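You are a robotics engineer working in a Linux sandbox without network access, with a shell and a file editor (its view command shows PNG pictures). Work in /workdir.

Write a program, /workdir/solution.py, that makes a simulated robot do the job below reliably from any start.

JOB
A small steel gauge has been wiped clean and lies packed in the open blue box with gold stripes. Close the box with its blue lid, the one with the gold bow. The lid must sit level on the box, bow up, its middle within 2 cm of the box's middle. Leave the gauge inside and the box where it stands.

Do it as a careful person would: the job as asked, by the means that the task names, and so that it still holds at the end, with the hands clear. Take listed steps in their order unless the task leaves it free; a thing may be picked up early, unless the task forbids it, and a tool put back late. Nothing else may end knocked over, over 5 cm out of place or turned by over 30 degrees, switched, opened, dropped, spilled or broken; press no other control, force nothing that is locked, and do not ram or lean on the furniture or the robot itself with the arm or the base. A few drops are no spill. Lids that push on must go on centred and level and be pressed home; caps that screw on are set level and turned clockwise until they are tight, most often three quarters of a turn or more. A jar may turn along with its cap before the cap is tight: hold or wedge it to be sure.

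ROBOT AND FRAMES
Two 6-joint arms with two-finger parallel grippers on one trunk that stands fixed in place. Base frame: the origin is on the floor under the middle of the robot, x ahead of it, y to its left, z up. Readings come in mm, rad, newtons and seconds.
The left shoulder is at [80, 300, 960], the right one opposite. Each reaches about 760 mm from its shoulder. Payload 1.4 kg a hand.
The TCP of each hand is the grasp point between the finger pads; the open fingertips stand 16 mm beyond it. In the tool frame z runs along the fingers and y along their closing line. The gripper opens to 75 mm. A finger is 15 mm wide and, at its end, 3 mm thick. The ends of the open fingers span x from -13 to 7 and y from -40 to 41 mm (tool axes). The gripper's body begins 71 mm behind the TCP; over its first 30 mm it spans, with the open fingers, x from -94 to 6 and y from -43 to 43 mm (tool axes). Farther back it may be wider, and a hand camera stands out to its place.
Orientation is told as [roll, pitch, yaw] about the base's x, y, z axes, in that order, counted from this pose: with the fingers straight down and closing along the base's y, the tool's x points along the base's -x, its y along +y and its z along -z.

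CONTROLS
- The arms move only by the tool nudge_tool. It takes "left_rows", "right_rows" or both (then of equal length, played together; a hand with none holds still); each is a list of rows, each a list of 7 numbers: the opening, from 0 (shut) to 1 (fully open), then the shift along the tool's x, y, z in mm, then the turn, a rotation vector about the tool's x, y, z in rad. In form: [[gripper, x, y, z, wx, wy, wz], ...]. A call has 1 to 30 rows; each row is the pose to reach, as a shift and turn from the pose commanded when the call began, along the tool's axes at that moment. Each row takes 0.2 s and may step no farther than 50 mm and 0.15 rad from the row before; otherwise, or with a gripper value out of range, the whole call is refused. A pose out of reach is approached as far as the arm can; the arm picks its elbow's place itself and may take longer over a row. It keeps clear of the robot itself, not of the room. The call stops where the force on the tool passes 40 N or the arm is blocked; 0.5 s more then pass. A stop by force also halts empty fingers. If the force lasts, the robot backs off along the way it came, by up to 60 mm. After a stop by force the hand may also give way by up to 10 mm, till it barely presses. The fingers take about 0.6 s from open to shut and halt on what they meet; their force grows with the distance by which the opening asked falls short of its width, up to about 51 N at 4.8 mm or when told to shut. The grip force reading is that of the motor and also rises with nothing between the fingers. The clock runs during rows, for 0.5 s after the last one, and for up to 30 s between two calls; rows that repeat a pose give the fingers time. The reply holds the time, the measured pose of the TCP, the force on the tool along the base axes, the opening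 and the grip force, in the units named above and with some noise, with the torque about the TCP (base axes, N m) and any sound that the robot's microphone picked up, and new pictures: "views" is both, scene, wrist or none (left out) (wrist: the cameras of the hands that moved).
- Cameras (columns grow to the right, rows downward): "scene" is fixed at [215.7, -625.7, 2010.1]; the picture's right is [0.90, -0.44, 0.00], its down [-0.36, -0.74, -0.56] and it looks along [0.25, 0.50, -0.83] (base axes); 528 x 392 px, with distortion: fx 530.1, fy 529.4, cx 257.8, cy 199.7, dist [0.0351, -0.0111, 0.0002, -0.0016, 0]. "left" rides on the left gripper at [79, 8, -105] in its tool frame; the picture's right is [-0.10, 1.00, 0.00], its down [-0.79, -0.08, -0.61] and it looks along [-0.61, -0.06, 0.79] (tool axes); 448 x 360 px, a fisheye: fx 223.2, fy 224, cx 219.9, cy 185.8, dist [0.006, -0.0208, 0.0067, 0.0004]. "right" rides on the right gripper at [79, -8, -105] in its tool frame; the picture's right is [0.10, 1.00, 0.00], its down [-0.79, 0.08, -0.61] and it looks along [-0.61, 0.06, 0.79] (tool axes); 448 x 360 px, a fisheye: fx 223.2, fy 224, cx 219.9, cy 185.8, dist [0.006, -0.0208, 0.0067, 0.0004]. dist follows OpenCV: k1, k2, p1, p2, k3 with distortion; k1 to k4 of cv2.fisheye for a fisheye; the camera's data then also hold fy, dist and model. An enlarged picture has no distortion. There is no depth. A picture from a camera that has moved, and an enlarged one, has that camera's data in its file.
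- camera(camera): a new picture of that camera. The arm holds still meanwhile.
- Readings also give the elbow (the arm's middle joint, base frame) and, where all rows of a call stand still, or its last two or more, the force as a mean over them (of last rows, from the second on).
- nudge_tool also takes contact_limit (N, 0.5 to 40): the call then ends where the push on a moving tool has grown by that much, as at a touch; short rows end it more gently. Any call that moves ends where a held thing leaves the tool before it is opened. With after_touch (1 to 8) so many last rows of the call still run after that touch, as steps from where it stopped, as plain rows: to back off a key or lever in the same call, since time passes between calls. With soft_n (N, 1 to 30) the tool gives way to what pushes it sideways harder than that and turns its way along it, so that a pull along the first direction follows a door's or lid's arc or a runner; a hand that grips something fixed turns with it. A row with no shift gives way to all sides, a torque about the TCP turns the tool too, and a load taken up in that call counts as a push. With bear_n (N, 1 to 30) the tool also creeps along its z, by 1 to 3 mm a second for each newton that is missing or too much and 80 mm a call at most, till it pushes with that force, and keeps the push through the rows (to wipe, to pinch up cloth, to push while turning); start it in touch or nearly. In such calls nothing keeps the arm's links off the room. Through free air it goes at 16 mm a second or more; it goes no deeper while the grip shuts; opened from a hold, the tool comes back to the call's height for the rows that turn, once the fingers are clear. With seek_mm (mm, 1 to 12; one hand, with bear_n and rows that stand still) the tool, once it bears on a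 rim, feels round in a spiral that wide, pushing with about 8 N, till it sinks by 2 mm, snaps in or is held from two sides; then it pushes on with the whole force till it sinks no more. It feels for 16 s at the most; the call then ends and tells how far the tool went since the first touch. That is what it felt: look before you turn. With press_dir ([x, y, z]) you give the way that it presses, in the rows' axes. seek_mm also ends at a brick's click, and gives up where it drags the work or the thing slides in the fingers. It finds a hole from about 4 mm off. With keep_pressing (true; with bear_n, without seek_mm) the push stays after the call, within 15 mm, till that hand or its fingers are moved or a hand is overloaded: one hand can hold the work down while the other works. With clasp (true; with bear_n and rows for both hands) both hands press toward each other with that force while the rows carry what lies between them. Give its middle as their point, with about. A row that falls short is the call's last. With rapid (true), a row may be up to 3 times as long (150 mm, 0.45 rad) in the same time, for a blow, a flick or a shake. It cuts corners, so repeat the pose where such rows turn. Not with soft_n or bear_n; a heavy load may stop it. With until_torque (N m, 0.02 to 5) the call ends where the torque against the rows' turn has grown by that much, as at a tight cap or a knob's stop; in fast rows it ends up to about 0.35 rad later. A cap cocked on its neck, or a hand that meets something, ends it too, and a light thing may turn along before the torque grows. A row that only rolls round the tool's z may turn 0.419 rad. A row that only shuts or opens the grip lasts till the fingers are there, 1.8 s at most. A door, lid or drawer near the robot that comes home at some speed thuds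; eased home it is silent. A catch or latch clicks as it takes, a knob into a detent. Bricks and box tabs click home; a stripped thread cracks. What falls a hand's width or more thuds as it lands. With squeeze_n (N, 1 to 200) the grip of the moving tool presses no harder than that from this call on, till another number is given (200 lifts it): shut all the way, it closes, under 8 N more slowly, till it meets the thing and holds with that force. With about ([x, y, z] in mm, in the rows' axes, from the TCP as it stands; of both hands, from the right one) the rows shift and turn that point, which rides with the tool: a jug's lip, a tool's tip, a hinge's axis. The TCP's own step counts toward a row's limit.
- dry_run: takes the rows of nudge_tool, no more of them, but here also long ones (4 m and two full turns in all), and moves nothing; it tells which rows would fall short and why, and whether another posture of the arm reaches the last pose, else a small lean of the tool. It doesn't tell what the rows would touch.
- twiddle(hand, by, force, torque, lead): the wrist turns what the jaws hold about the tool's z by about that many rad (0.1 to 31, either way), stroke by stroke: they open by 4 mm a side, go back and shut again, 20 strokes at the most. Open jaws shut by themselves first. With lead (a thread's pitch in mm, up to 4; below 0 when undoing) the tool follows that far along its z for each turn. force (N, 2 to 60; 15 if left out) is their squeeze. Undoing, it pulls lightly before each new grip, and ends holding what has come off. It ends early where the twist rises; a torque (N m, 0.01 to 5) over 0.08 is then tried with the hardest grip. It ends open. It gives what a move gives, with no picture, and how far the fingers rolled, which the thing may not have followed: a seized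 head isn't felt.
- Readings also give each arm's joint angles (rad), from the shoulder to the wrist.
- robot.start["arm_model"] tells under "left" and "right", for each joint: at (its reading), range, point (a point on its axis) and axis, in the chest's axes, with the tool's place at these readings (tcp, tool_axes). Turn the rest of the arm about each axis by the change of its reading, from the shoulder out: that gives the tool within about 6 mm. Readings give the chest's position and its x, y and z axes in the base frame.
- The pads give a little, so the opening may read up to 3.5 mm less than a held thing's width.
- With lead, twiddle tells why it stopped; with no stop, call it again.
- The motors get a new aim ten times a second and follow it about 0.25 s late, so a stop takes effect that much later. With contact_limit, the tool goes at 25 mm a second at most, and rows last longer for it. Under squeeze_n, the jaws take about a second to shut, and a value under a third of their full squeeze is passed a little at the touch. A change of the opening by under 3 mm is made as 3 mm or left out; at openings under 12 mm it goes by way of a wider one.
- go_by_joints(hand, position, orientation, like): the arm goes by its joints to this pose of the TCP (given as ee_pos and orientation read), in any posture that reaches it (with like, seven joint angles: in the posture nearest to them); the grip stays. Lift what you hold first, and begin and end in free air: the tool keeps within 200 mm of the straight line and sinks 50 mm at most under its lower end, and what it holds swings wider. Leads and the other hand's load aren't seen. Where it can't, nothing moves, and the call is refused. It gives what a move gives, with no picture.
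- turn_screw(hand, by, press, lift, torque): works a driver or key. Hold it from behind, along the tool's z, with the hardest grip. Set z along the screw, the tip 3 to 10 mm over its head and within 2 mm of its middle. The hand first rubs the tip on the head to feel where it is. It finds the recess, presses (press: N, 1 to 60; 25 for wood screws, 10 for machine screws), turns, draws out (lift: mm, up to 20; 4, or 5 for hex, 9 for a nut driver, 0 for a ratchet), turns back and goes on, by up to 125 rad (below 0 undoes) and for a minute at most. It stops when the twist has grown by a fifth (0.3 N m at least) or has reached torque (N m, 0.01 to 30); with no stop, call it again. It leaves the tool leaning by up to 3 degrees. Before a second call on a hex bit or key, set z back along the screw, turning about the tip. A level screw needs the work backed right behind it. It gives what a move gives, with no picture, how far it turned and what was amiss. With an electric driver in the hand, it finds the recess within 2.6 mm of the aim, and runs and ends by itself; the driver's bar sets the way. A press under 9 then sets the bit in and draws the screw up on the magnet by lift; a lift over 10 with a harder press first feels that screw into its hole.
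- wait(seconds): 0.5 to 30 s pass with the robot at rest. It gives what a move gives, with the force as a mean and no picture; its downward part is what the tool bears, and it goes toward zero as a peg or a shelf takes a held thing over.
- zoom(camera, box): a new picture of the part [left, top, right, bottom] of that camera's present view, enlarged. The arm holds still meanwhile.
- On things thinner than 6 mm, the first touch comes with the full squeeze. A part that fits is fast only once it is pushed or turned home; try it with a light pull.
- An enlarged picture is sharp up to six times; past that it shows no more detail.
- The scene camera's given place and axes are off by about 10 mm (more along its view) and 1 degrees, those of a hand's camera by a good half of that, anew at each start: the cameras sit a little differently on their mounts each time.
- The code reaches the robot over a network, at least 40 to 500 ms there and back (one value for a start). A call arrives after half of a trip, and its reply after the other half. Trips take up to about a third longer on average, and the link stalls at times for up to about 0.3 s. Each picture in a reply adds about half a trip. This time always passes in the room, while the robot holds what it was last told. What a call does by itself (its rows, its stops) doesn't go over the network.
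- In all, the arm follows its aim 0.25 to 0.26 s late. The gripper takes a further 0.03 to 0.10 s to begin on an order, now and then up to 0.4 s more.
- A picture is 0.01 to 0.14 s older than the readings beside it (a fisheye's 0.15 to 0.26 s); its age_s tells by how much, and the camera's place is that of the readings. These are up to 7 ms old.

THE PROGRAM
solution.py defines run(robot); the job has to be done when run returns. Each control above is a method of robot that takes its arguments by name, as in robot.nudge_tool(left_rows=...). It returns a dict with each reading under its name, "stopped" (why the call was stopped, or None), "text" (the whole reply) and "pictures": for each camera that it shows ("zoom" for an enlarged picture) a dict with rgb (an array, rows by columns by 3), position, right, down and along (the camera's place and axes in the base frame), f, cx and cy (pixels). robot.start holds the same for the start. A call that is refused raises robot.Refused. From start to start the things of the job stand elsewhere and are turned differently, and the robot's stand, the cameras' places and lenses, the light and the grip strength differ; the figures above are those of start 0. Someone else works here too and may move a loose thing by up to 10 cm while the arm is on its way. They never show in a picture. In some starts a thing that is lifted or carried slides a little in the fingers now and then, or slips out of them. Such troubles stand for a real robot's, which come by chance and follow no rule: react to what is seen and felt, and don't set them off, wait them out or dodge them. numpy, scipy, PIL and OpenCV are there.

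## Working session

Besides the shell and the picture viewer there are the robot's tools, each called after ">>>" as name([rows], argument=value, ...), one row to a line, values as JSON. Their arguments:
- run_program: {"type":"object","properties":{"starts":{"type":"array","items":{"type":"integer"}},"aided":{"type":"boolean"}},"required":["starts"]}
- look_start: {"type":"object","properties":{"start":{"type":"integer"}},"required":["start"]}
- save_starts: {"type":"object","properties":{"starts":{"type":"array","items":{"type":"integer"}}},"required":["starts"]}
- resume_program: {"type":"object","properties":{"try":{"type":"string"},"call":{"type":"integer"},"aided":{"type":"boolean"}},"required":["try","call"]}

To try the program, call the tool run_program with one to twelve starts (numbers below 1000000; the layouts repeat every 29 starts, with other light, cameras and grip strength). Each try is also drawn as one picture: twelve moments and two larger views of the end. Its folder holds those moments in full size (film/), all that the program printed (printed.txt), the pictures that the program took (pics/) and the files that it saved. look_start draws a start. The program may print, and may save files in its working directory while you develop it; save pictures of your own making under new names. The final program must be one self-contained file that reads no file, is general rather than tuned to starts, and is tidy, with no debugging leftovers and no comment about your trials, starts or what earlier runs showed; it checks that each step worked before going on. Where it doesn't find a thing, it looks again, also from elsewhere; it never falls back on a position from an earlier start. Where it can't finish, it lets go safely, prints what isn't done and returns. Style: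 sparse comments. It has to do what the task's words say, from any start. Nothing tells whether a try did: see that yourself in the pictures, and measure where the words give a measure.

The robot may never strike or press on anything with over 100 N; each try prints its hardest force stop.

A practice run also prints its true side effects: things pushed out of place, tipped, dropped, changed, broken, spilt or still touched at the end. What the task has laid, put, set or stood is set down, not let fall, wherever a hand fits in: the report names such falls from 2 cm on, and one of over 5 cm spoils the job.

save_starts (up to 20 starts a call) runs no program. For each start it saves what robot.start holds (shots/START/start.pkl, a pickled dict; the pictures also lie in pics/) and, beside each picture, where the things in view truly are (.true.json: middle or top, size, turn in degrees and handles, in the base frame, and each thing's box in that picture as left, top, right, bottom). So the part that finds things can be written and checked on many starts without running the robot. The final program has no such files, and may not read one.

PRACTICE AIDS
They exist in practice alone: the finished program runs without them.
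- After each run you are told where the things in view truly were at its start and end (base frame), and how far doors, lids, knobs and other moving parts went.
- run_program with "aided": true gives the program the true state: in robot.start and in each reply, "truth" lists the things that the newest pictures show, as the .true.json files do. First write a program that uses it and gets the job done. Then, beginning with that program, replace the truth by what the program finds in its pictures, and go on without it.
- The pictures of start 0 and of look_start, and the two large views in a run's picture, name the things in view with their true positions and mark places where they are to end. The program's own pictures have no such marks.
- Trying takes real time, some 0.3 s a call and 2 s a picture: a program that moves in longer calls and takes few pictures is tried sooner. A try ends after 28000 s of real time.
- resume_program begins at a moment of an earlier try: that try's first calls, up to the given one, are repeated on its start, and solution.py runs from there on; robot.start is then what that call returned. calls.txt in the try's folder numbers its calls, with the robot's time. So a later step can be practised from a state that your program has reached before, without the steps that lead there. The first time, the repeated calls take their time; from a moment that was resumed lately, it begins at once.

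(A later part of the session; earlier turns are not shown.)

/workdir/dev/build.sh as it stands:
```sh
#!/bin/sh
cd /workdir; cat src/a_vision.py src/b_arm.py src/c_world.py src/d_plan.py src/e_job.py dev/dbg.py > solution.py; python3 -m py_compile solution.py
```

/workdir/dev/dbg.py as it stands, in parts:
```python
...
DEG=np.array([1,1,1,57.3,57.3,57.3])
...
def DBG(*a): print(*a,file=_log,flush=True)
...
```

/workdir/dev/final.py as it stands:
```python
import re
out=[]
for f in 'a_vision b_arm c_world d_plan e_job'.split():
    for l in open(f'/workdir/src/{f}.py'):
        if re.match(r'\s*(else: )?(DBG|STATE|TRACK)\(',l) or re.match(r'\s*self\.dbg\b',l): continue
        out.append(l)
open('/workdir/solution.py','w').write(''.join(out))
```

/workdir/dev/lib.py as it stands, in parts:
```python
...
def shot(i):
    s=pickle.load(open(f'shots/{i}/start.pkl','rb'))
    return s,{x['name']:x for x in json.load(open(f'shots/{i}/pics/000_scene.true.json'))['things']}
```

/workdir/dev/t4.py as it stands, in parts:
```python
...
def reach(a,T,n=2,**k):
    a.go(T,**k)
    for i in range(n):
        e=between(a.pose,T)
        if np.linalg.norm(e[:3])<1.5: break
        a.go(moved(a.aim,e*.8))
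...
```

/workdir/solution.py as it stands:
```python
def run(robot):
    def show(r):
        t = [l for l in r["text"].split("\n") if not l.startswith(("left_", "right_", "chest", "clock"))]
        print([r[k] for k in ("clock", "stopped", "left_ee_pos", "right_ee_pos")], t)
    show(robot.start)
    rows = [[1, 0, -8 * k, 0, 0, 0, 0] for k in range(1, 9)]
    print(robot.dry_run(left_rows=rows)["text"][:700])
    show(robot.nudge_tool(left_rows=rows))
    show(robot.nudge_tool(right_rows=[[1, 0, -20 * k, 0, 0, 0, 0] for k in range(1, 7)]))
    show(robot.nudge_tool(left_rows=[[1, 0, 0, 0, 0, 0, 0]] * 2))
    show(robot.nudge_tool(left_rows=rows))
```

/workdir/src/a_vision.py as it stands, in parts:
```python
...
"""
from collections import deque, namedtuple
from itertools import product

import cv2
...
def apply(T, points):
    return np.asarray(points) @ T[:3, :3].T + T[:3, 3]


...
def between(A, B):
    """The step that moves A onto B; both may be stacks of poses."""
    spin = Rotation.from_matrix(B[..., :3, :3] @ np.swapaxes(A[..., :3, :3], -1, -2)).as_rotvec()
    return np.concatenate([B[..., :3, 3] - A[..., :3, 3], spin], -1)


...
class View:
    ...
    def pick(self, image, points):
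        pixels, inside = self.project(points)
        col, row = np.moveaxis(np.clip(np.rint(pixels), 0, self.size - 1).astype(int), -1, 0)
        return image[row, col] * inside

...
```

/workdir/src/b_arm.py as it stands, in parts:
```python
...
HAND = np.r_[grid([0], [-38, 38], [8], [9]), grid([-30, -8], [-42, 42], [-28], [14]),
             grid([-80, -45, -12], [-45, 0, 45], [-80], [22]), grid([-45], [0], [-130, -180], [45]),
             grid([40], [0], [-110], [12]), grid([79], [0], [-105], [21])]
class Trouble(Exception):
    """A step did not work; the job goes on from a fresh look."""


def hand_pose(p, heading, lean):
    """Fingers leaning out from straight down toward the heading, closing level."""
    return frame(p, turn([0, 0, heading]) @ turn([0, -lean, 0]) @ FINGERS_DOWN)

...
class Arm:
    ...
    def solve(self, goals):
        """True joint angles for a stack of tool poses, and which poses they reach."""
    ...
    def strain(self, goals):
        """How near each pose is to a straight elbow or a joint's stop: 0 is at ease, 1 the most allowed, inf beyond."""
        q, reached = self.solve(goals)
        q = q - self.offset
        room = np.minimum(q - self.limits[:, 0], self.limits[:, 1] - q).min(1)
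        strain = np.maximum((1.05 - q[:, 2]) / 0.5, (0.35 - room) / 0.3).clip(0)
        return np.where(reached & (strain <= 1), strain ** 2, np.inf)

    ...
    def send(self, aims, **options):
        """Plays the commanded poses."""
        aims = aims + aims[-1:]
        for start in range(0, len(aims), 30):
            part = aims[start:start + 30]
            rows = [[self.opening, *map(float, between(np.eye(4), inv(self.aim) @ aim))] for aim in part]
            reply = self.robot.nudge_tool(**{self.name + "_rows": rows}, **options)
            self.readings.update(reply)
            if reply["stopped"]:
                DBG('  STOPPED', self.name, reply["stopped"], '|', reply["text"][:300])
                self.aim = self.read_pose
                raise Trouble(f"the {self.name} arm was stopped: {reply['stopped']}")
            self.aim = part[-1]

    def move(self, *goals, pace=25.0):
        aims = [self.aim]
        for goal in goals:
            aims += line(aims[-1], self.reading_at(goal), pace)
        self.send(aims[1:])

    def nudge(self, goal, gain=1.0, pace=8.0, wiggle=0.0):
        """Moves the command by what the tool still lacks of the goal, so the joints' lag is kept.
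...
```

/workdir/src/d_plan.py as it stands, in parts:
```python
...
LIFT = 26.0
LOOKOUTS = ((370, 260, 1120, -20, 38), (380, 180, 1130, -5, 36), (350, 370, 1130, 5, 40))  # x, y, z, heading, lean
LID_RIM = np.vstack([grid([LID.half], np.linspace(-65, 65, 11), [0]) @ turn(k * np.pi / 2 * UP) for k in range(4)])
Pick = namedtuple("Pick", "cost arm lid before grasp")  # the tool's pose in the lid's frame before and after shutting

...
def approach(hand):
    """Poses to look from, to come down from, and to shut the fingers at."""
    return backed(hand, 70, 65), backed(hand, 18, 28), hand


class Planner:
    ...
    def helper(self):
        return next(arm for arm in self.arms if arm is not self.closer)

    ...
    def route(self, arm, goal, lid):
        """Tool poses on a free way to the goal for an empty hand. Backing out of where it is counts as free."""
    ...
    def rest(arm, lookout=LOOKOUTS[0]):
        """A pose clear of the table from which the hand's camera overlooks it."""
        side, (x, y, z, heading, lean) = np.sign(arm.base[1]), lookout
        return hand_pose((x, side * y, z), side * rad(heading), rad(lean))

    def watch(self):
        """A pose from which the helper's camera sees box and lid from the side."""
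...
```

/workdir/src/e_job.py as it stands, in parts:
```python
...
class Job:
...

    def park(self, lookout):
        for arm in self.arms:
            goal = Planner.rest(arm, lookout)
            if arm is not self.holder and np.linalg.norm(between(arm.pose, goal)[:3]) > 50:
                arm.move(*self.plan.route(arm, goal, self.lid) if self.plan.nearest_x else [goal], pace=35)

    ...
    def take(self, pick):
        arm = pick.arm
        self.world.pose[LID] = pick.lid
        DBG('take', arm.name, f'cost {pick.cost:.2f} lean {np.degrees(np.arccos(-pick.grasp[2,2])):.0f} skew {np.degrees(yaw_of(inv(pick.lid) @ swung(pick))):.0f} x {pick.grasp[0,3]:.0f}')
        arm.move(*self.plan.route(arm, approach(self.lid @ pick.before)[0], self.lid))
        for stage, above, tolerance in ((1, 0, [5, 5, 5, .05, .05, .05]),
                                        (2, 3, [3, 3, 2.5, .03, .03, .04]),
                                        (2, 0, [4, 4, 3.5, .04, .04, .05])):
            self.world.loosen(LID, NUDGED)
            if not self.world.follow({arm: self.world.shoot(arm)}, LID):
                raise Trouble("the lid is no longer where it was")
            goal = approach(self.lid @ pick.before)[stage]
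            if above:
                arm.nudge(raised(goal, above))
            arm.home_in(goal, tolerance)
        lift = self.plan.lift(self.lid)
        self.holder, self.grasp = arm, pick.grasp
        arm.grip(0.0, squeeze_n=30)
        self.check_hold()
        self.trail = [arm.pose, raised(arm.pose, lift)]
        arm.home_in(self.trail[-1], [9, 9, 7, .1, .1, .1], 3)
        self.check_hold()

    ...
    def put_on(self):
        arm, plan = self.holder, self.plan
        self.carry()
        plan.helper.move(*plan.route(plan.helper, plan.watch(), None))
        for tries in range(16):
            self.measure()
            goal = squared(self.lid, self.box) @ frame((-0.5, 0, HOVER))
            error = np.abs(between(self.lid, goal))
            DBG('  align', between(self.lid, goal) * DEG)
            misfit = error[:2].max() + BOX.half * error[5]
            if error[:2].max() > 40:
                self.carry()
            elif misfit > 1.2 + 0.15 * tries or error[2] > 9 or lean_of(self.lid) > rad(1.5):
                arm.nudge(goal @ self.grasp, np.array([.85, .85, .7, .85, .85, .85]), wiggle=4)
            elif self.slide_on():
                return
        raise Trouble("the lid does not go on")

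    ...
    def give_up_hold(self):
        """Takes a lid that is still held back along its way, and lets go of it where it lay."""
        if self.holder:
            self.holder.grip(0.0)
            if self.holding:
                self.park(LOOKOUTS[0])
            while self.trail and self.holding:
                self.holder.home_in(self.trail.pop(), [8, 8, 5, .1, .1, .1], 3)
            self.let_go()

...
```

View /workdir/dev/m.png

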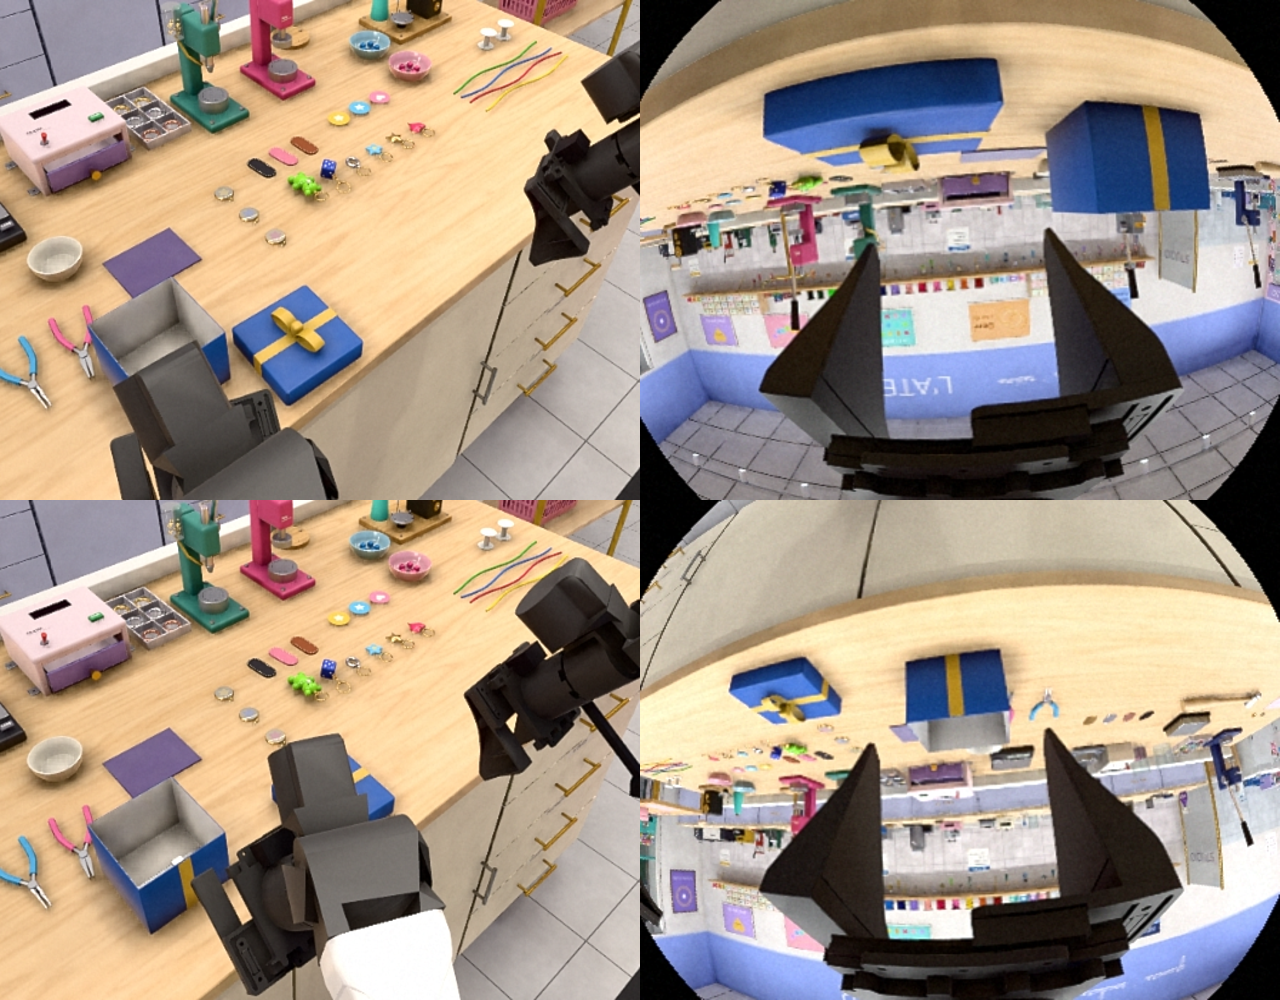

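```bash
cd /workdir; cp -r src src_023; python3 - <<'P'
import re
def sub(path, old, new):
    s=open(path).read(); assert s.count(old)==1,(path,old,s.count(old)); open(path,'w').write(s.replace(old,new))

sub('src/a_vision.py','from collections import deque, namedtuple\n','from collections import deque, namedtuple\nfrom contextlib import suppress\n')
sub('src/b_arm.py','''    """A step did not work; the job goes on from a fresh look."""
''','''    """A step did not work; the job goes on from a fresh look."""


class FellShort(Trouble):
    """A hand did not get where it was sent."""
''')
sub('src/b_arm.py','''        """Plays the commanded poses."""
''','''        """Plays the commanded poses. The robot ends a call at a pose that it cannot reach."""
''')
sub('src/b_arm.py','''                raise Trouble(f"the {self.name} arm was stopped: {reply['stopped']}")
            self.aim = part[-1]
''','''                raise Trouble(f"the {self.name} arm was stopped: {reply['stopped']}")
            if f"{self.name} hand out of reach" in reply["text"]:
                self.aim = self.read_pose
                DBG('  SHORT', self.name, between(self.aim, aims[-1]) * DEG, [l for l in reply["text"].split("\\n") if 'out of reach' in l][0][55:])
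                if np.linalg.norm(between(self.aim, aims[-1])[:3]) > 35:
                    raise FellShort(f"the {self.name} hand fell short of its goal")
                return
            self.aim = part[-1]
''')
sub('src/d_plan.py','''# x, y, z, heading, lean
''','''# x, y, z, heading, lean
ASIDE = (350, 380, 1120, -30, 42)  # where an idle hand leaves the other one room
''')
sub('src/e_job.py','''    def park(self, lookout):
        for arm in self.arms:
            goal = Planner.rest(arm, lookout)
            if arm is not self.holder and np.linalg.norm(between(arm.pose, goal)[:3]) > 50:
''','''    def park(self, lookout, busy=None):
        for arm in self.arms:
            goal = Planner.rest(arm, lookout)
            if arm is not busy and np.linalg.norm(between(arm.pose, goal)[:3]) > 50:
''')
sub('src/e_job.py','''                self.park(LOOKOUTS[0])
''','''                self.park(ASIDE, self.holder)
''')
sub('src/e_job.py','''        arm.move(*self.plan.route(arm, approach(self.lid @ pick.before)[0], self.lid))
''','''        self.park(ASIDE, arm)
        arm.move(*self.plan.route(arm, approach(self.lid @ pick.before)[0], self.lid))
''')
sub('src/e_job.py','''        lift = self.plan.lift(self.lid)
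        self.holder, self.grasp = arm, pick.grasp
''','''        DBG('  at bow', between(arm.pose, goal) * DEG)
        if np.linalg.norm(between(arm.pose, goal)[:3]) > 14:
            raise FellShort("the fingers did not get to the bow")
        lift = self.plan.lift(self.lid)
        self.holder, self.grasp = arm, pick.grasp
''')
sub('src/e_job.py','''        plan.helper.move(*plan.route(plan.helper, plan.watch(), None))
''','''        with suppress(FellShort):
            plan.helper.move(*plan.route(plan.helper, plan.watch(), None))
''')
P
sh dev/build.sh; grep -n "park(" src/*.py; cat dev/lib.py | head -40
```

```text
src/e_job.py:40:    def park(self, lookout, busy=None):
src/e_job.py:50:            self.park(lookout)
src/e_job.py:72:        self.park(ASIDE, arm)
src/e_job.py:197:                self.park(ASIDE, self.holder)
import pickle,json,time,types,os
os.chdir('/workdir')
for f in ('src/a_vision','src/b_arm','src/c_world','src/d_plan','src/e_job','dev/dbg'): exec(open(f'/workdir/{f}.py').read())
def shot(i):
    s=pickle.load(open(f'shots/{i}/start.pkl','rb'))
    return s,{x['name']:x for x in json.load(open(f'shots/{i}/pics/000_scene.true.json'))['things']}
```

```bash
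cd /workdir; cat > dev/t9.py <<'P'
exec(open('/workdir/dev/lib.py').read())
s,tr=shot(0)
class R: start=s
j=Job(R)
for a in j.arms:
    for lo in (*LOOKOUTS,ASIDE):
        T=Planner.rest(a,lo); q,ok=a.solve([T]); print(a.name,lo,a.strain([T]),q[0].round(2), apply(T,HAND[:,:3]).min(0), apply(T,HAND[:,:3]).max(0))
P
python3 dev/t9.py; sh dev/build.sh
```

```text
left (370, 260, 1120, -20, 38) [0.] [ 0.1 -0.2  1.5  1.2  1.4 -0.2] [ 250.8  213.  1113.7] [ 398.3  315.9 1289.5]
left (380, 180, 1130, -5, 36) [0.1] [0.4 0.  1.3 1.3 1.8 0.3] [ 254.8  133.6 1123.5] [ 401.6  228.1 1302.1]
left (350, 370, 1130, 5, 40) [0.] [-0.3 -0.2  1.5  1.2  1.4 -0.1] [ 222.5  321.5 1123.9] [ 363.7  415.7 1296.8]
left (350, 380, 1120, -30, 42) [0.4] [-0.5 -0.1  1.4  1.4  1.  -0.9] [ 238.3  338.1 1114.1] [ 377.6  444.5 1283.9]
right (370, 260, 1120, -20, 38) [0.] [ 0.1 -0.2  1.5  1.2  1.4 -0.2] [ 250.8 -315.9 1113.7] [ 398.3 -213.  1289.5]
right (380, 180, 1130, -5, 36) [0.1] [0.4 0.  1.3 1.3 1.8 0.3] [ 254.8 -228.1 1123.5] [ 401.6 -133.6 1302.1]
right (350, 370, 1130, 5, 40) [0.] [-0.3 -0.2  1.5  1.2  1.4 -0.1] [ 222.5 -415.7 1123.9] [ 363.7 -321.5 1296.8]
right (350, 380, 1120, -30, 42) [0.4] [-0.5 -0.1  1.4  1.4  1.  -0.9] [ 238.3 -444.5 1114.1] [ 377.6 -338.1 1283.9]
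```

>>> run_program(starts=[2901,2924,18], aided=true)

```text
start 2901: the program ran to its end; ended at 188 s after 93 calls; force stops 0; side effects: none; picture: runs/027_start2901/film.png
truly, at the start (base frame, mm): box lid middle [522.0, -143.0, 926.0], turned -168.0 degrees; gift box middle [513.0, 150.0, 948.0], turned 90.0 degrees; lobe gauge middle [502.0, 150.0, 907.0], turned 90.0 degrees; round-nose pliers middle [637.0, 310.0, 905.0], turned -175.0 degrees; round-nose pliers moving handle middle [659.0, 285.0, 905.0], turned to 5.0 degrees (shut 0.0, open 30.0); flat-nose pliers middle [641.0, 228.0, 905.0], turned 170.0 degrees; flat-nose pliers moving handle middle [651.0, 200.0, 905.0], turned to 5.0 degrees (shut 0.0, open 30.0); resin pendant middle [623.0, -140.0, 902.0], turned 90.0 degrees; resin pendant middle [698.0, -140.0, 902.0], turned 90.0 degrees; resin bear keyring middle [782.0, -260.0, 915.0], turned 83.0 degrees; bead mat middle [713.0, 50.0, 902.0], turned 90.0 degrees; resin pendant middle [773.0, -140.0, 902.0], turned 90.0 degrees; composing table bead cupboard door middle [474.0, 325.0, 485.0], turned to 0.0 degrees (shut 0.0, open 105.0); composing table cord cupboard door middle [474.0, -225.0, 485.0], turned to 0.0 degrees (shut 0.0, open 105.0); weighing dish middle [803.0, 170.0, 914.0], turned 90.0 degrees; star charm middle [779.0, -508.0, 904.0], turned 99.0 degrees
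truly, at the end (base frame, mm): box lid middle [513.0, 152.0, 997.0], turned -180.0 degrees; gift box middle [512.0, 151.0, 948.0], turned 90.0 degrees; resin pendant middle [623.0, -140.0, 902.0], turned 90.0 degrees; flat-nose pliers moving handle middle [651.0, 200.0, 905.0], turned to 5.0 degrees (shut 0.0, open 30.0); flat-nose pliers middle [641.0, 228.0, 905.0], turned 170.0 degrees; round-nose pliers moving handle middle [659.0, 285.0, 905.0], turned to 5.0 degrees (shut 0.0, open 30.0); round-nose pliers middle [637.0, 310.0, 905.0], turned -175.0 degrees; resin pendant middle [698.0, -140.0, 902.0], turned 90.0 degrees; bead mat middle [713.0, 50.0, 902.0], turned 90.0 degrees
truly, parts that move: round-nose pliers moving handle turns from 0 (shut) to 30 (open) degrees: 5 at the start, 5 to 5 on the way, 5 at the end; flat-nose pliers moving handle turns from 0 (shut) to 30 (open) degrees: 5 at the start, 5 to 5 on the way, 5 at the end; composing table bead cupboard door turns from 0 (shut) to 105 (open) degrees: 0 at the start, 0 to 0 on the way, 0 at the end; composing table cord cupboard door turns from 0 (shut) to 105 (open) degrees: 0 at the start, 0 to 0 on the way, 0 at the end; bead scale tare key slides from 0 (shut) to 3 (open) mm: -0 at the start, -0 to -0 on the way, -0 at the end
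Setback: the lid is no longer where it was
The box is closed.

start 2924: the program ran to its end; ended at 177 s after 91 calls; force stops 0; side effects: none; picture: runs/027_start2924/film.png
truly, at the start (base frame, mm): box lid middle [644.0, 35.0, 926.0], turned 92.0 degrees; gift box middle [633.0, 200.0, 948.0], turned 90.0 degrees; lobe gauge middle [622.0, 200.0, 907.0], turned 90.0 degrees; flat-nose pliers moving handle middle [771.0, 250.0, 905.0], turned to 5.0 degrees (shut 0.0, open 30.0); flat-nose pliers middle [761.0, 278.0, 905.0], turned 170.0 degrees; round-nose pliers moving handle middle [779.0, 335.0, 905.0], turned to 5.0 degrees (shut 0.0, open 30.0); round-nose pliers middle [757.0, 360.0, 905.0], turned -175.0 degrees; swivel clasp middle [779.0, -334.0, 903.0], turned 84.0 degrees; dice keyring middle [776.0, -272.0, 909.0], turned 83.0 degrees; resin pendant middle [743.0, -90.0, 902.0], turned 90.0 degrees; flower charm middle [779.0, -396.0, 904.0], turned 89.0 degrees; composing table bead cupboard door middle [474.0, 375.0, 485.0], turned to 0.0 degrees (shut 0.0, open 105.0); resin bear keyring middle [782.0, -210.0, 915.0], turned 83.0 degrees; composing table cord cupboard door middle [474.0, -175.0, 485.0], turned to 0.0 degrees (shut 0.0, open 105.0); star charm middle [779.0, -458.0, 904.0], turned 99.0 degrees
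truly, at the end (base frame, mm): box lid middle [632.0, 200.0, 997.0], turned -1.0 degrees; gift box middle [632.0, 200.0, 948.0], turned 90.0 degrees
truly, parts that move: flat-nose pliers moving handle turns from 0 (shut) to 30 (open) degrees: 5 at the start, 5 to 5 on the way, 5 at the end; round-nose pliers moving handle turns from 0 (shut) to 30 (open) degrees: 5 at the start, 5 to 5 on the way, 5 at the end; composing table bead cupboard door turns from 0 (shut) to 105 (open) degrees: 0 at the start, 0 to 0 on the way, 0 at the end; composing table cord cupboard door turns from 0 (shut) to 105 (open) degrees: 0 at the start, 0 to 0 on the way, 0 at the end; bead scale tare key slides from 0 (shut) to 3 (open) mm: -0 at the start, -0 to -0 on the way, -0 at the end
The box is closed.

start 18: the program ran to its end; ended at 97 s after 60 calls; force stops 0; side effects: none; picture: runs/027_start18/film.png
truly, at the start (base frame, mm): box lid middle [584.0, -55.0, 926.0], turned -45.0 degrees; gift box middle [680.0, 238.0, 948.0], turned 90.0 degrees; lobe gauge middle [669.0, 238.0, 907.0], turned 90.0 degrees; swivel clasp middle [779.0, -334.0, 903.0], turned 84.0 degrees; dice keyring middle [776.0, -272.0, 909.0], turned 83.0 degrees; flower charm middle [779.0, -396.0, 904.0], turned 89.0 degrees; resin bear keyring middle [782.0, -210.0, 915.0], turned 83.0 degrees; composing table bead cupboard door middle [474.0, 375.0, 485.0], turned to 0.0 degrees (shut 0.0, open 105.0); flat-nose pliers moving handle middle [818.0, 288.0, 905.0], turned to 5.0 degrees (shut 0.0, open 30.0); composing table cord cupboard door middle [474.0, -175.0, 485.0], turned to 0.0 degrees (shut 0.0, open 105.0); star charm middle [779.0, -458.0, 904.0],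 turned 99.0 degrees; round-nose pliers middle [804.0, 398.0, 905.0], turned -175.0 degrees; heart charm middle [779.0, -520.0, 904.0], turned 100.0 degrees
truly, at the end (base frame, mm): box lid middle [680.0, 239.0, 997.0], turned 0.0 degrees; gift box middle [680.0, 238.0, 948.0], turned 90.0 degrees
truly, parts that move: composing table bead cupboard door turns from 0 (shut) to 105 (open) degrees: 0 at the start, 0 to 0 on the way, 0 at the end; flat-nose pliers moving handle turns from 0 (shut) to 30 (open) degrees: 5 at the start, 5 to 5 on the way, 5 at the end; composing table cord cupboard door turns from 0 (shut) to 105 (open) degrees: 0 at the start, 0 to 0 on the way, 0 at the end; bead scale tare key slides from 0 (shut) to 3 (open) mm: -0 at the start, -0 to -0 on the way, -0 at the end
The box is closed.
```

```bash
cd /workdir; for r in 2901 2924 18; do echo == $r; sh dev/s.sh 027_start$r 150 | grep -v "^ *grasp\|^ *[lrs][bl][.-]" | head -50; done
```

```text
== 2901
survey
    search scene lid 0.90 [508.1 -148.8 878.4] yaw 12.9 up [-0.3 0. ]
    search scene box 0.84 [505.2 148.6 986.9] yaw 0.7 up [-0.3 -0. ]
 t=7 box [513.8 147.3 997.3] rel [8. -292. -98.1] yaw 11.6 up [0. -0.] || box 513,150 y90 rel 9,-293,-97 y-168 t0
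take right cost 0.00 lean 54 skew -0 x -5
  at bow [-0.8 0. -1. 0. -0.1 0.3]
survey
 t=51 box [514.4 148.1 997.5] rel [-21. -172.8 -97. ] yaw 5.0 up [0.2 -0.2] || box 513,150 y90 rel -21,-173,-97 y-175 t0
take left cost 0.02 lean 57 skew -0 x -5
TROUBLE the lid is no longer where it was
survey
    search scene lid 0.89 [567.8 -33.4 898.9] yaw 8.4 up [-0.2 0.2]
 t=70 box [514.5 149.2 997.3] rel [53.9 -183.2 -97.1] yaw 8.1 up [0. -0.] || box 513,150 y90 rel 53,-183,-97 y-172 t0
take left cost 0.36 lean 61 skew 0 x -6
  at bow [-0.6 0.5 -1.2 0.4 0.1 0.2]
 t=100 box [518.3 146.6 997.1] rel [54.6 -183.2 -70.5] yaw 8.2 up [-0. -0.3] || box 513,150 y90 rel 54,-183,-71 y-172 t0
carry 0.14 ['[523.3 -18.2 1027.1] yaw 0.1 up [0. 0.]', '[518.3 146.6 1027.1] yaw 0.1 up [-0.1 0. ]']
 t=109 box [519. 146.4 997. ] rel [3.7 -166.1 30.3] yaw 0.2 up [0.3 0.1] || box 513,150 y90 rel 4,-166,29 y-180 t1
carry 0.00 ['[519. 146.4 1027. ] yaw 0.1 up [-0.1 0. ]']
 t=122 box [519.3 147. 996.9] rel [-3.5 -0.5 32.2] yaw -0.5 up [0.1 -0.1] || box 513,150 y90 rel -4,0,32 y180 t0
  align [3. 0.5 -18.2 -0.1 -0.1 0.5]
 t=130 box [519.4 147.4 996.9] rel [-2.8 2.4 18.2] yaw -0.5 up [0.2 -0.1] || box 513,150 y90 rel -3,3,19 y180 t0
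  align [2.3 -2.4 -4.2 -0.1 -0.2 0.5]
 t=138 box [519.5 147.6 996.9] rel [-1. -0.5 18. ] yaw -0.1 up [-0.4 0.3] || box 513,150 y90 rel -1,0,19 y-180 t0
  align [0.5 0.5 -4. 0.3 0.4 0.1]
  down [0.2, -0.5, 1.5] lag [1. 0.1 -3.4]
 t=146 box [519.7 147.6 996.9] rel [0.2 -1. -0.1] yaw -0.2 up [-1. 0.6] || box 513,150 y90 rel 0,-1,0 y-180 t1
  down [-0.3, 1.1, -0.4] lag [1.9 0. 3.8]
 t=154 box [519.3 148.7 996.9] rel [-0.4 0.4 -9.5] yaw -0.1 up [-0.4 0.4] || box 512,151 y90 rel 0,1,-10 y-180 t0
    perch 0.92 [1.4 -0. -25.2] yaw 0.0 up [-0.1 -0.2] guess (0, 0)
inspect
 t=165 box [519.5 148.5 996.9] rel [0.6 0.4 -26.2] yaw 0.2 up [-0.1 -0.1] || box 512,151 y90 rel 1,1,-26 y-180 t0
survey
 t=186 box [519.2 148.3 997. ] rel [0.1 0.6 -26.2] yaw 0.1 up [-0. -0.1] || box 512,151 y90 rel 1,1,-26 y-180 t0
== 2924
survey
    search scene lid 0.65 [643.8 37.8 893.7] yaw 91.8 up [-0.3 -0.3]
    search scene box 0.70 [639.6 199.1 990.8] yaw 0.2 up [-0.7 0.3]
 t=6 box [639.2 206.8 997.1] rel [11.7 -165.4 -97.5] yaw 92.1 up [0. 0.] || box 633,200 y90 rel 11,-165,-97 y92 t0
take right cost 9.03 lean 61 skew -50 x -33
  at bow [0.4 0.2 0.9 -0.3 0.2 -0. ]
survey
 t=52 box [644.7 208.3 997.1] rel [-23.9 -180.2 -96.9] yaw -4.5 up [-0.1 -0.1] || box 633,200 y90 rel -24,-180,-97 y-5 t0
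take left cost 0.40 lean 61 skew -0 x -16
  at bow [0.2 -0.8 -1. 0.1 -0. 0.1]
 t=83 box [638.2 212.3 997.6] rel [-23.5 -180.2 -76.2] yaw -4.7 up [0.4 -0.4] || box 633,200 y90 rel -24,-180,-76 y-5 t1
carry 0.11 ['[617.3 49.8 1027.6] yaw -3.8 up [0. -0.]', '[638.2 212.3 1027.6] yaw 0.8 up [-0. 0.]']
 t=93 box [637.9 213.1 997.5] rel [-25.4 -162.7 26.5] yaw -5.0 up [0.7 -0.2] || box 633,200 y90 rel -25,-163,26 y-5 t1
carry 0.00 ['[637.9 213.1 1027.5] yaw 0.9 up [-0. 0.]']
 t=106 box [637.8 214.4 997.3] rel [-0.4 -0.2 25.7] yaw 0.1 up [0.4 -0. ] || box 633,200 y90 rel 0,0,26 y0 t1
  align [-0.1 0.2 -11.7 0. -0.4 -0.1]
 t=115 box [638. 215.1 997.2] rel [-1.2 1.4 19.1] yaw -0.0 up [0. 0.2] || box 633,200 y90 rel -2,2,20 y0 t0
  align [0.7 -1.4 -5.1 0.2 -0. 0. ]
 t=123 box [638.2 215. 997.2] rel [-0.2 1.7 19.9] yaw -0.2 up [-0.2 0.2] || box 633,200 y90 rel 0,2,21 y0 t1
  align [-0.2 -1.7 -5.9 0.2 0.3 0.2]
 t=131 box [638.2 215.4 997.2] rel [0.5 2.1 17.3] yaw 0.2 up [-0. -0.1] || box 633,200 y90 rel 0,2,18 y0 t0
  align [-1. -2.1 -3.3 -0.1 0. -0.2]
 t=139 box [638.2 215.7 997.2] rel [-0.7 0.6 10.7] yaw -0.4 up [0.4 0.1] || box 633,200 y90 rel -1,1,11 y-1 t0
  align [0.3 -0.5 3.3 0.1 -0.4 0.4]
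  down [3.7, -0.5, 1.7] lag [0.2 -0.6 6.7]
 t=145 box [638. 216. 997.2] rel [-0.4 0.3 -7. ] yaw -0.6 up [0.2 0.2] || box 633,200 y90 rel -1,0,-6 y-1 t0
    perch 0.90 [-0.7 0.2 -26. ] yaw -0.7 up [0.1 0.1] guess (1, 10)
inspect
 t=155 box [637.8 216.2 997.2] rel [-0.5 0.4 -26.4] yaw -0.5 up [0.1 -0.1] || box 632,200 y90 rel 0,0,-26 y-1 t0
survey
 t=175 box [638.9 216.1 997.2] rel [-0.3 0.7 -26.3] yaw 0.1 up [0.1 -0.1] || box 632,200 y90 rel 0,0,-26 y-1 t0
== 18
survey
    search scene lid 0.81 [605. -48.7 914.2] yaw 135.6 up [-0. -0.5]
    search scene box 0.79 [686.3 247.5 1002.3] yaw 0.2 up [0. -0.3]
 t=6 box [680.8 244. 997.2] rel [-96.3 -295.1 -97.6] yaw 135.2 up [0. -0.] || box 680,238 y90 rel -96,-293,-97 y-45 t0
take left cost 0.20 lean 61 skew 0 x -6
  at bow [-0.8 1.4 -1.7 -0.1 0.3 -0.1]
 t=30 box [672.6 248.8 997.7] rel [-93.5 -294.5 -69.3] yaw -46.1 up [0.1 0.2] || box 680,238 y90 rel -95,-294,-71 y-46 t0
carry 0.03 ['[582.2 12.4 1027.7] yaw -45.5 up [0. -0.]', '[672.6 248.8 1027.7] yaw 0.6 up [0. -0.]']
 t=34 box [673.7 249.3 997.8] rel [-93.9 -243.3 28.5] yaw -45.9 up [0. 0.3] || box 680,238 y90 rel -94,-242,28 y-46 t0
carry 0.04 ['[673.7 249.3 1027.8] yaw 0.6 up [0. 0.]']
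 t=47 box [670.8 248.9 997.5] rel [2.7 -1.8 35.3] yaw -0.3 up [-0.7 0.7] || box 680,238 y90 rel 2,-1,36 y0 t1
  align [-3.2 1.7 -21.3 0.7 0.7 0.3]
 t=53 box [671. 249.5 997.3] rel [1.5 2.4 9.6] yaw 0.4 up [1.2 0. ] || box 680,238 y90 rel 2,3,10 y0 t1
  align [-2. -2.4 4.4 0. -1.2 -0.4]
 t=59 box [671.4 250.3 997.3] rel [0.2 3.3 12. ] yaw 0.4 up [0.1 0. ] || box 680,238 y90 rel 0,3,12 y0 t0
  align [-0.7 -3.3 2. 0. -0.1 -0.4]
 t=64 box [671.4 250.5 997.2] rel [-0. 1.2 17.5] yaw 0.0 up [-0.5 -0.1] || box 680,238 y90 rel 0,1,18 y0 t0
  align [-0.4 -1.3 -3.5 -0.1 0.5 -0. ]
  down [6.2, -0.2, 2.0] lag [-1.2 -0.1 11. ]
 t=70 box [671.1 250.8 997.2] rel [-0.1 1.1 -14.8] yaw 0.1 up [0.4 -0.1] || box 680,238 y90 rel 0,1,-14 y0 t1
    perch 0.92 [1.6 0.9 -25.5] yaw 0.1 up [-0.3 0.2] guess (0, 0)
inspect
 t=77 box [670.8 251.4 997.2] rel [0.6 0.6 -26.4] yaw -0.0 up [-0.1 -0. ] || box 680,238 y90 rel 0,1,-26 y0 t0
survey
 t=96 box [671.1 251.2 997.3] rel [-0.1 0.7 -26.3] yaw -0.2 up [-0.1 -0. ] || box 680,238 y90 rel 0,1,-26 y0 t0
```

View /workdir/runs/027_start2901/film.png

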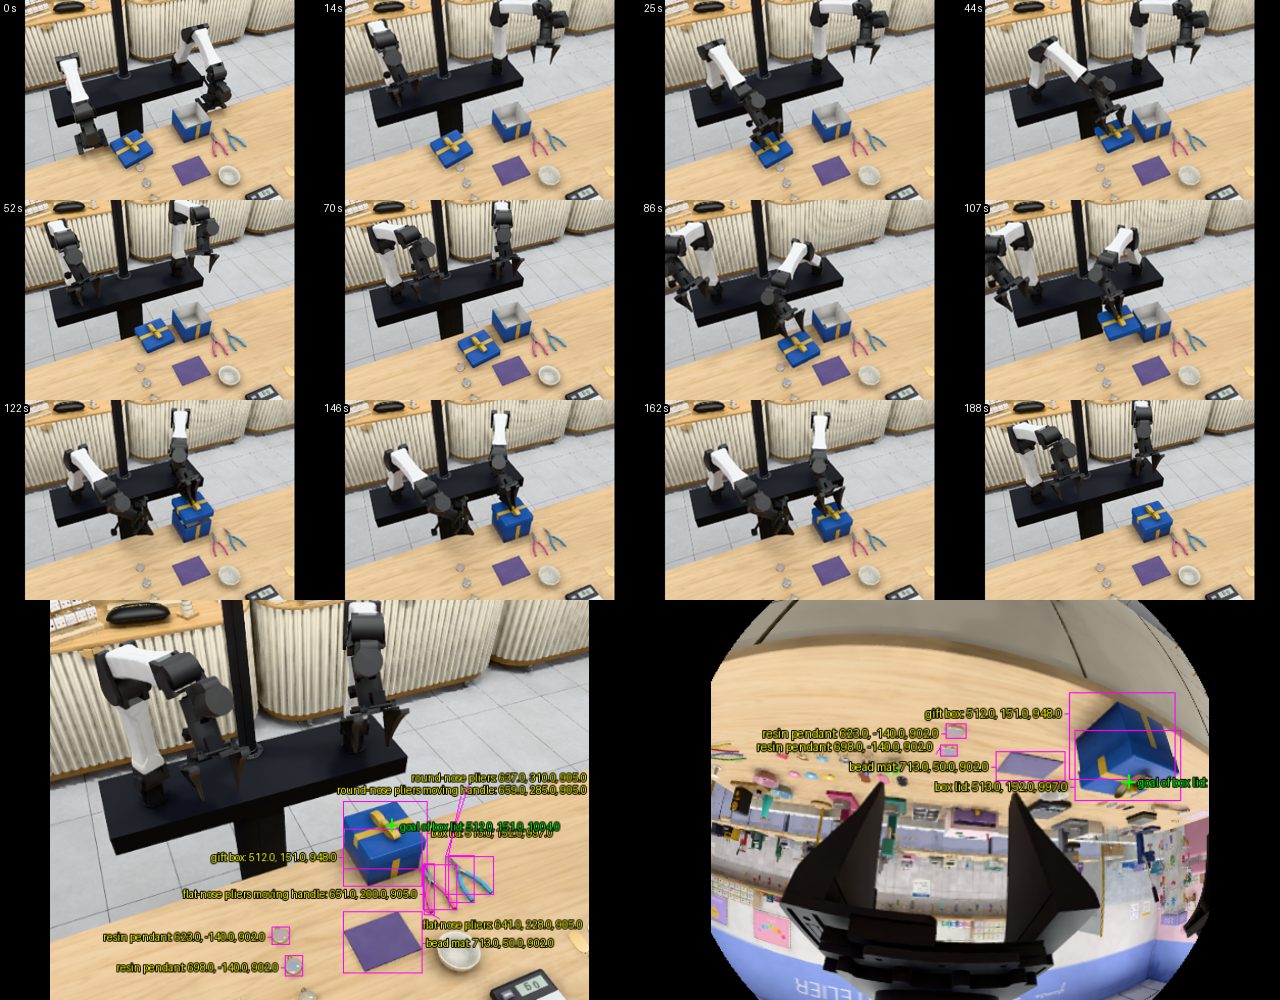

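```bash
cd /workdir; python3 dev/final.py; python3 -m py_compile solution.py; awk 'length>120' solution.py | wc -l; grep -n "DBG\|STATE\|TRACK\|truth\|open(\|dbg" solution.py; wc -l solution.py; cp solution.py dev/final_028.py; md5sum solution.py; diff dev/final_023.py solution.py; python3 -m pyflakes solution.py 2>&1 | head
```

```text
0
1155 solution.py
cf8a62a808dcac90d94cf14007dca9b2  solution.py
6a7
> from contextlib import suppress
365a367,370
> class FellShort(Trouble):
>     """A hand did not get where it was sent."""
> 
> 
480c485
<         """Plays the commanded poses."""
---
>         """Plays the commanded poses. The robot ends a call at a pose that it cannot reach."""
489a495,499
>             if f"{self.name} hand out of reach" in reply["text"]:
>                 self.aim = self.read_pose
>                 if np.linalg.norm(between(self.aim, aims[-1])[:3]) > 35:
>                     raise FellShort(f"the {self.name} hand fell short of its goal")
>                 return
723a734
> ASIDE = (350, 380, 1120, -30, 42)  # where an idle hand leaves the other one room
947c958
<     def park(self, lookout):
---
>     def park(self, lookout, busy=None):
950c961
<             if arm is not self.holder and np.linalg.norm(between(arm.pose, goal)[:3]) > 50:
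---
>             if arm is not busy and np.linalg.norm(between(arm.pose, goal)[:3]) > 50:
975a987
>         self.park(ASIDE, arm)
986a999,1000
>         if np.linalg.norm(between(arm.pose, goal)[:3]) > 14:
>             raise FellShort("the fingers did not get to the bow")
1037c1051,1052
<         plan.helper.move(*plan.route(plan.helper, plan.watch(), None))
---
>         with suppress(FellShort):
>             plan.helper.move(*plan.route(plan.helper, plan.watch(), None))
1090c1105
<                 self.park(LOOKOUTS[0])
---
>                 self.park(ASIDE, self.holder)
python3.13: No module named pyflakes
```

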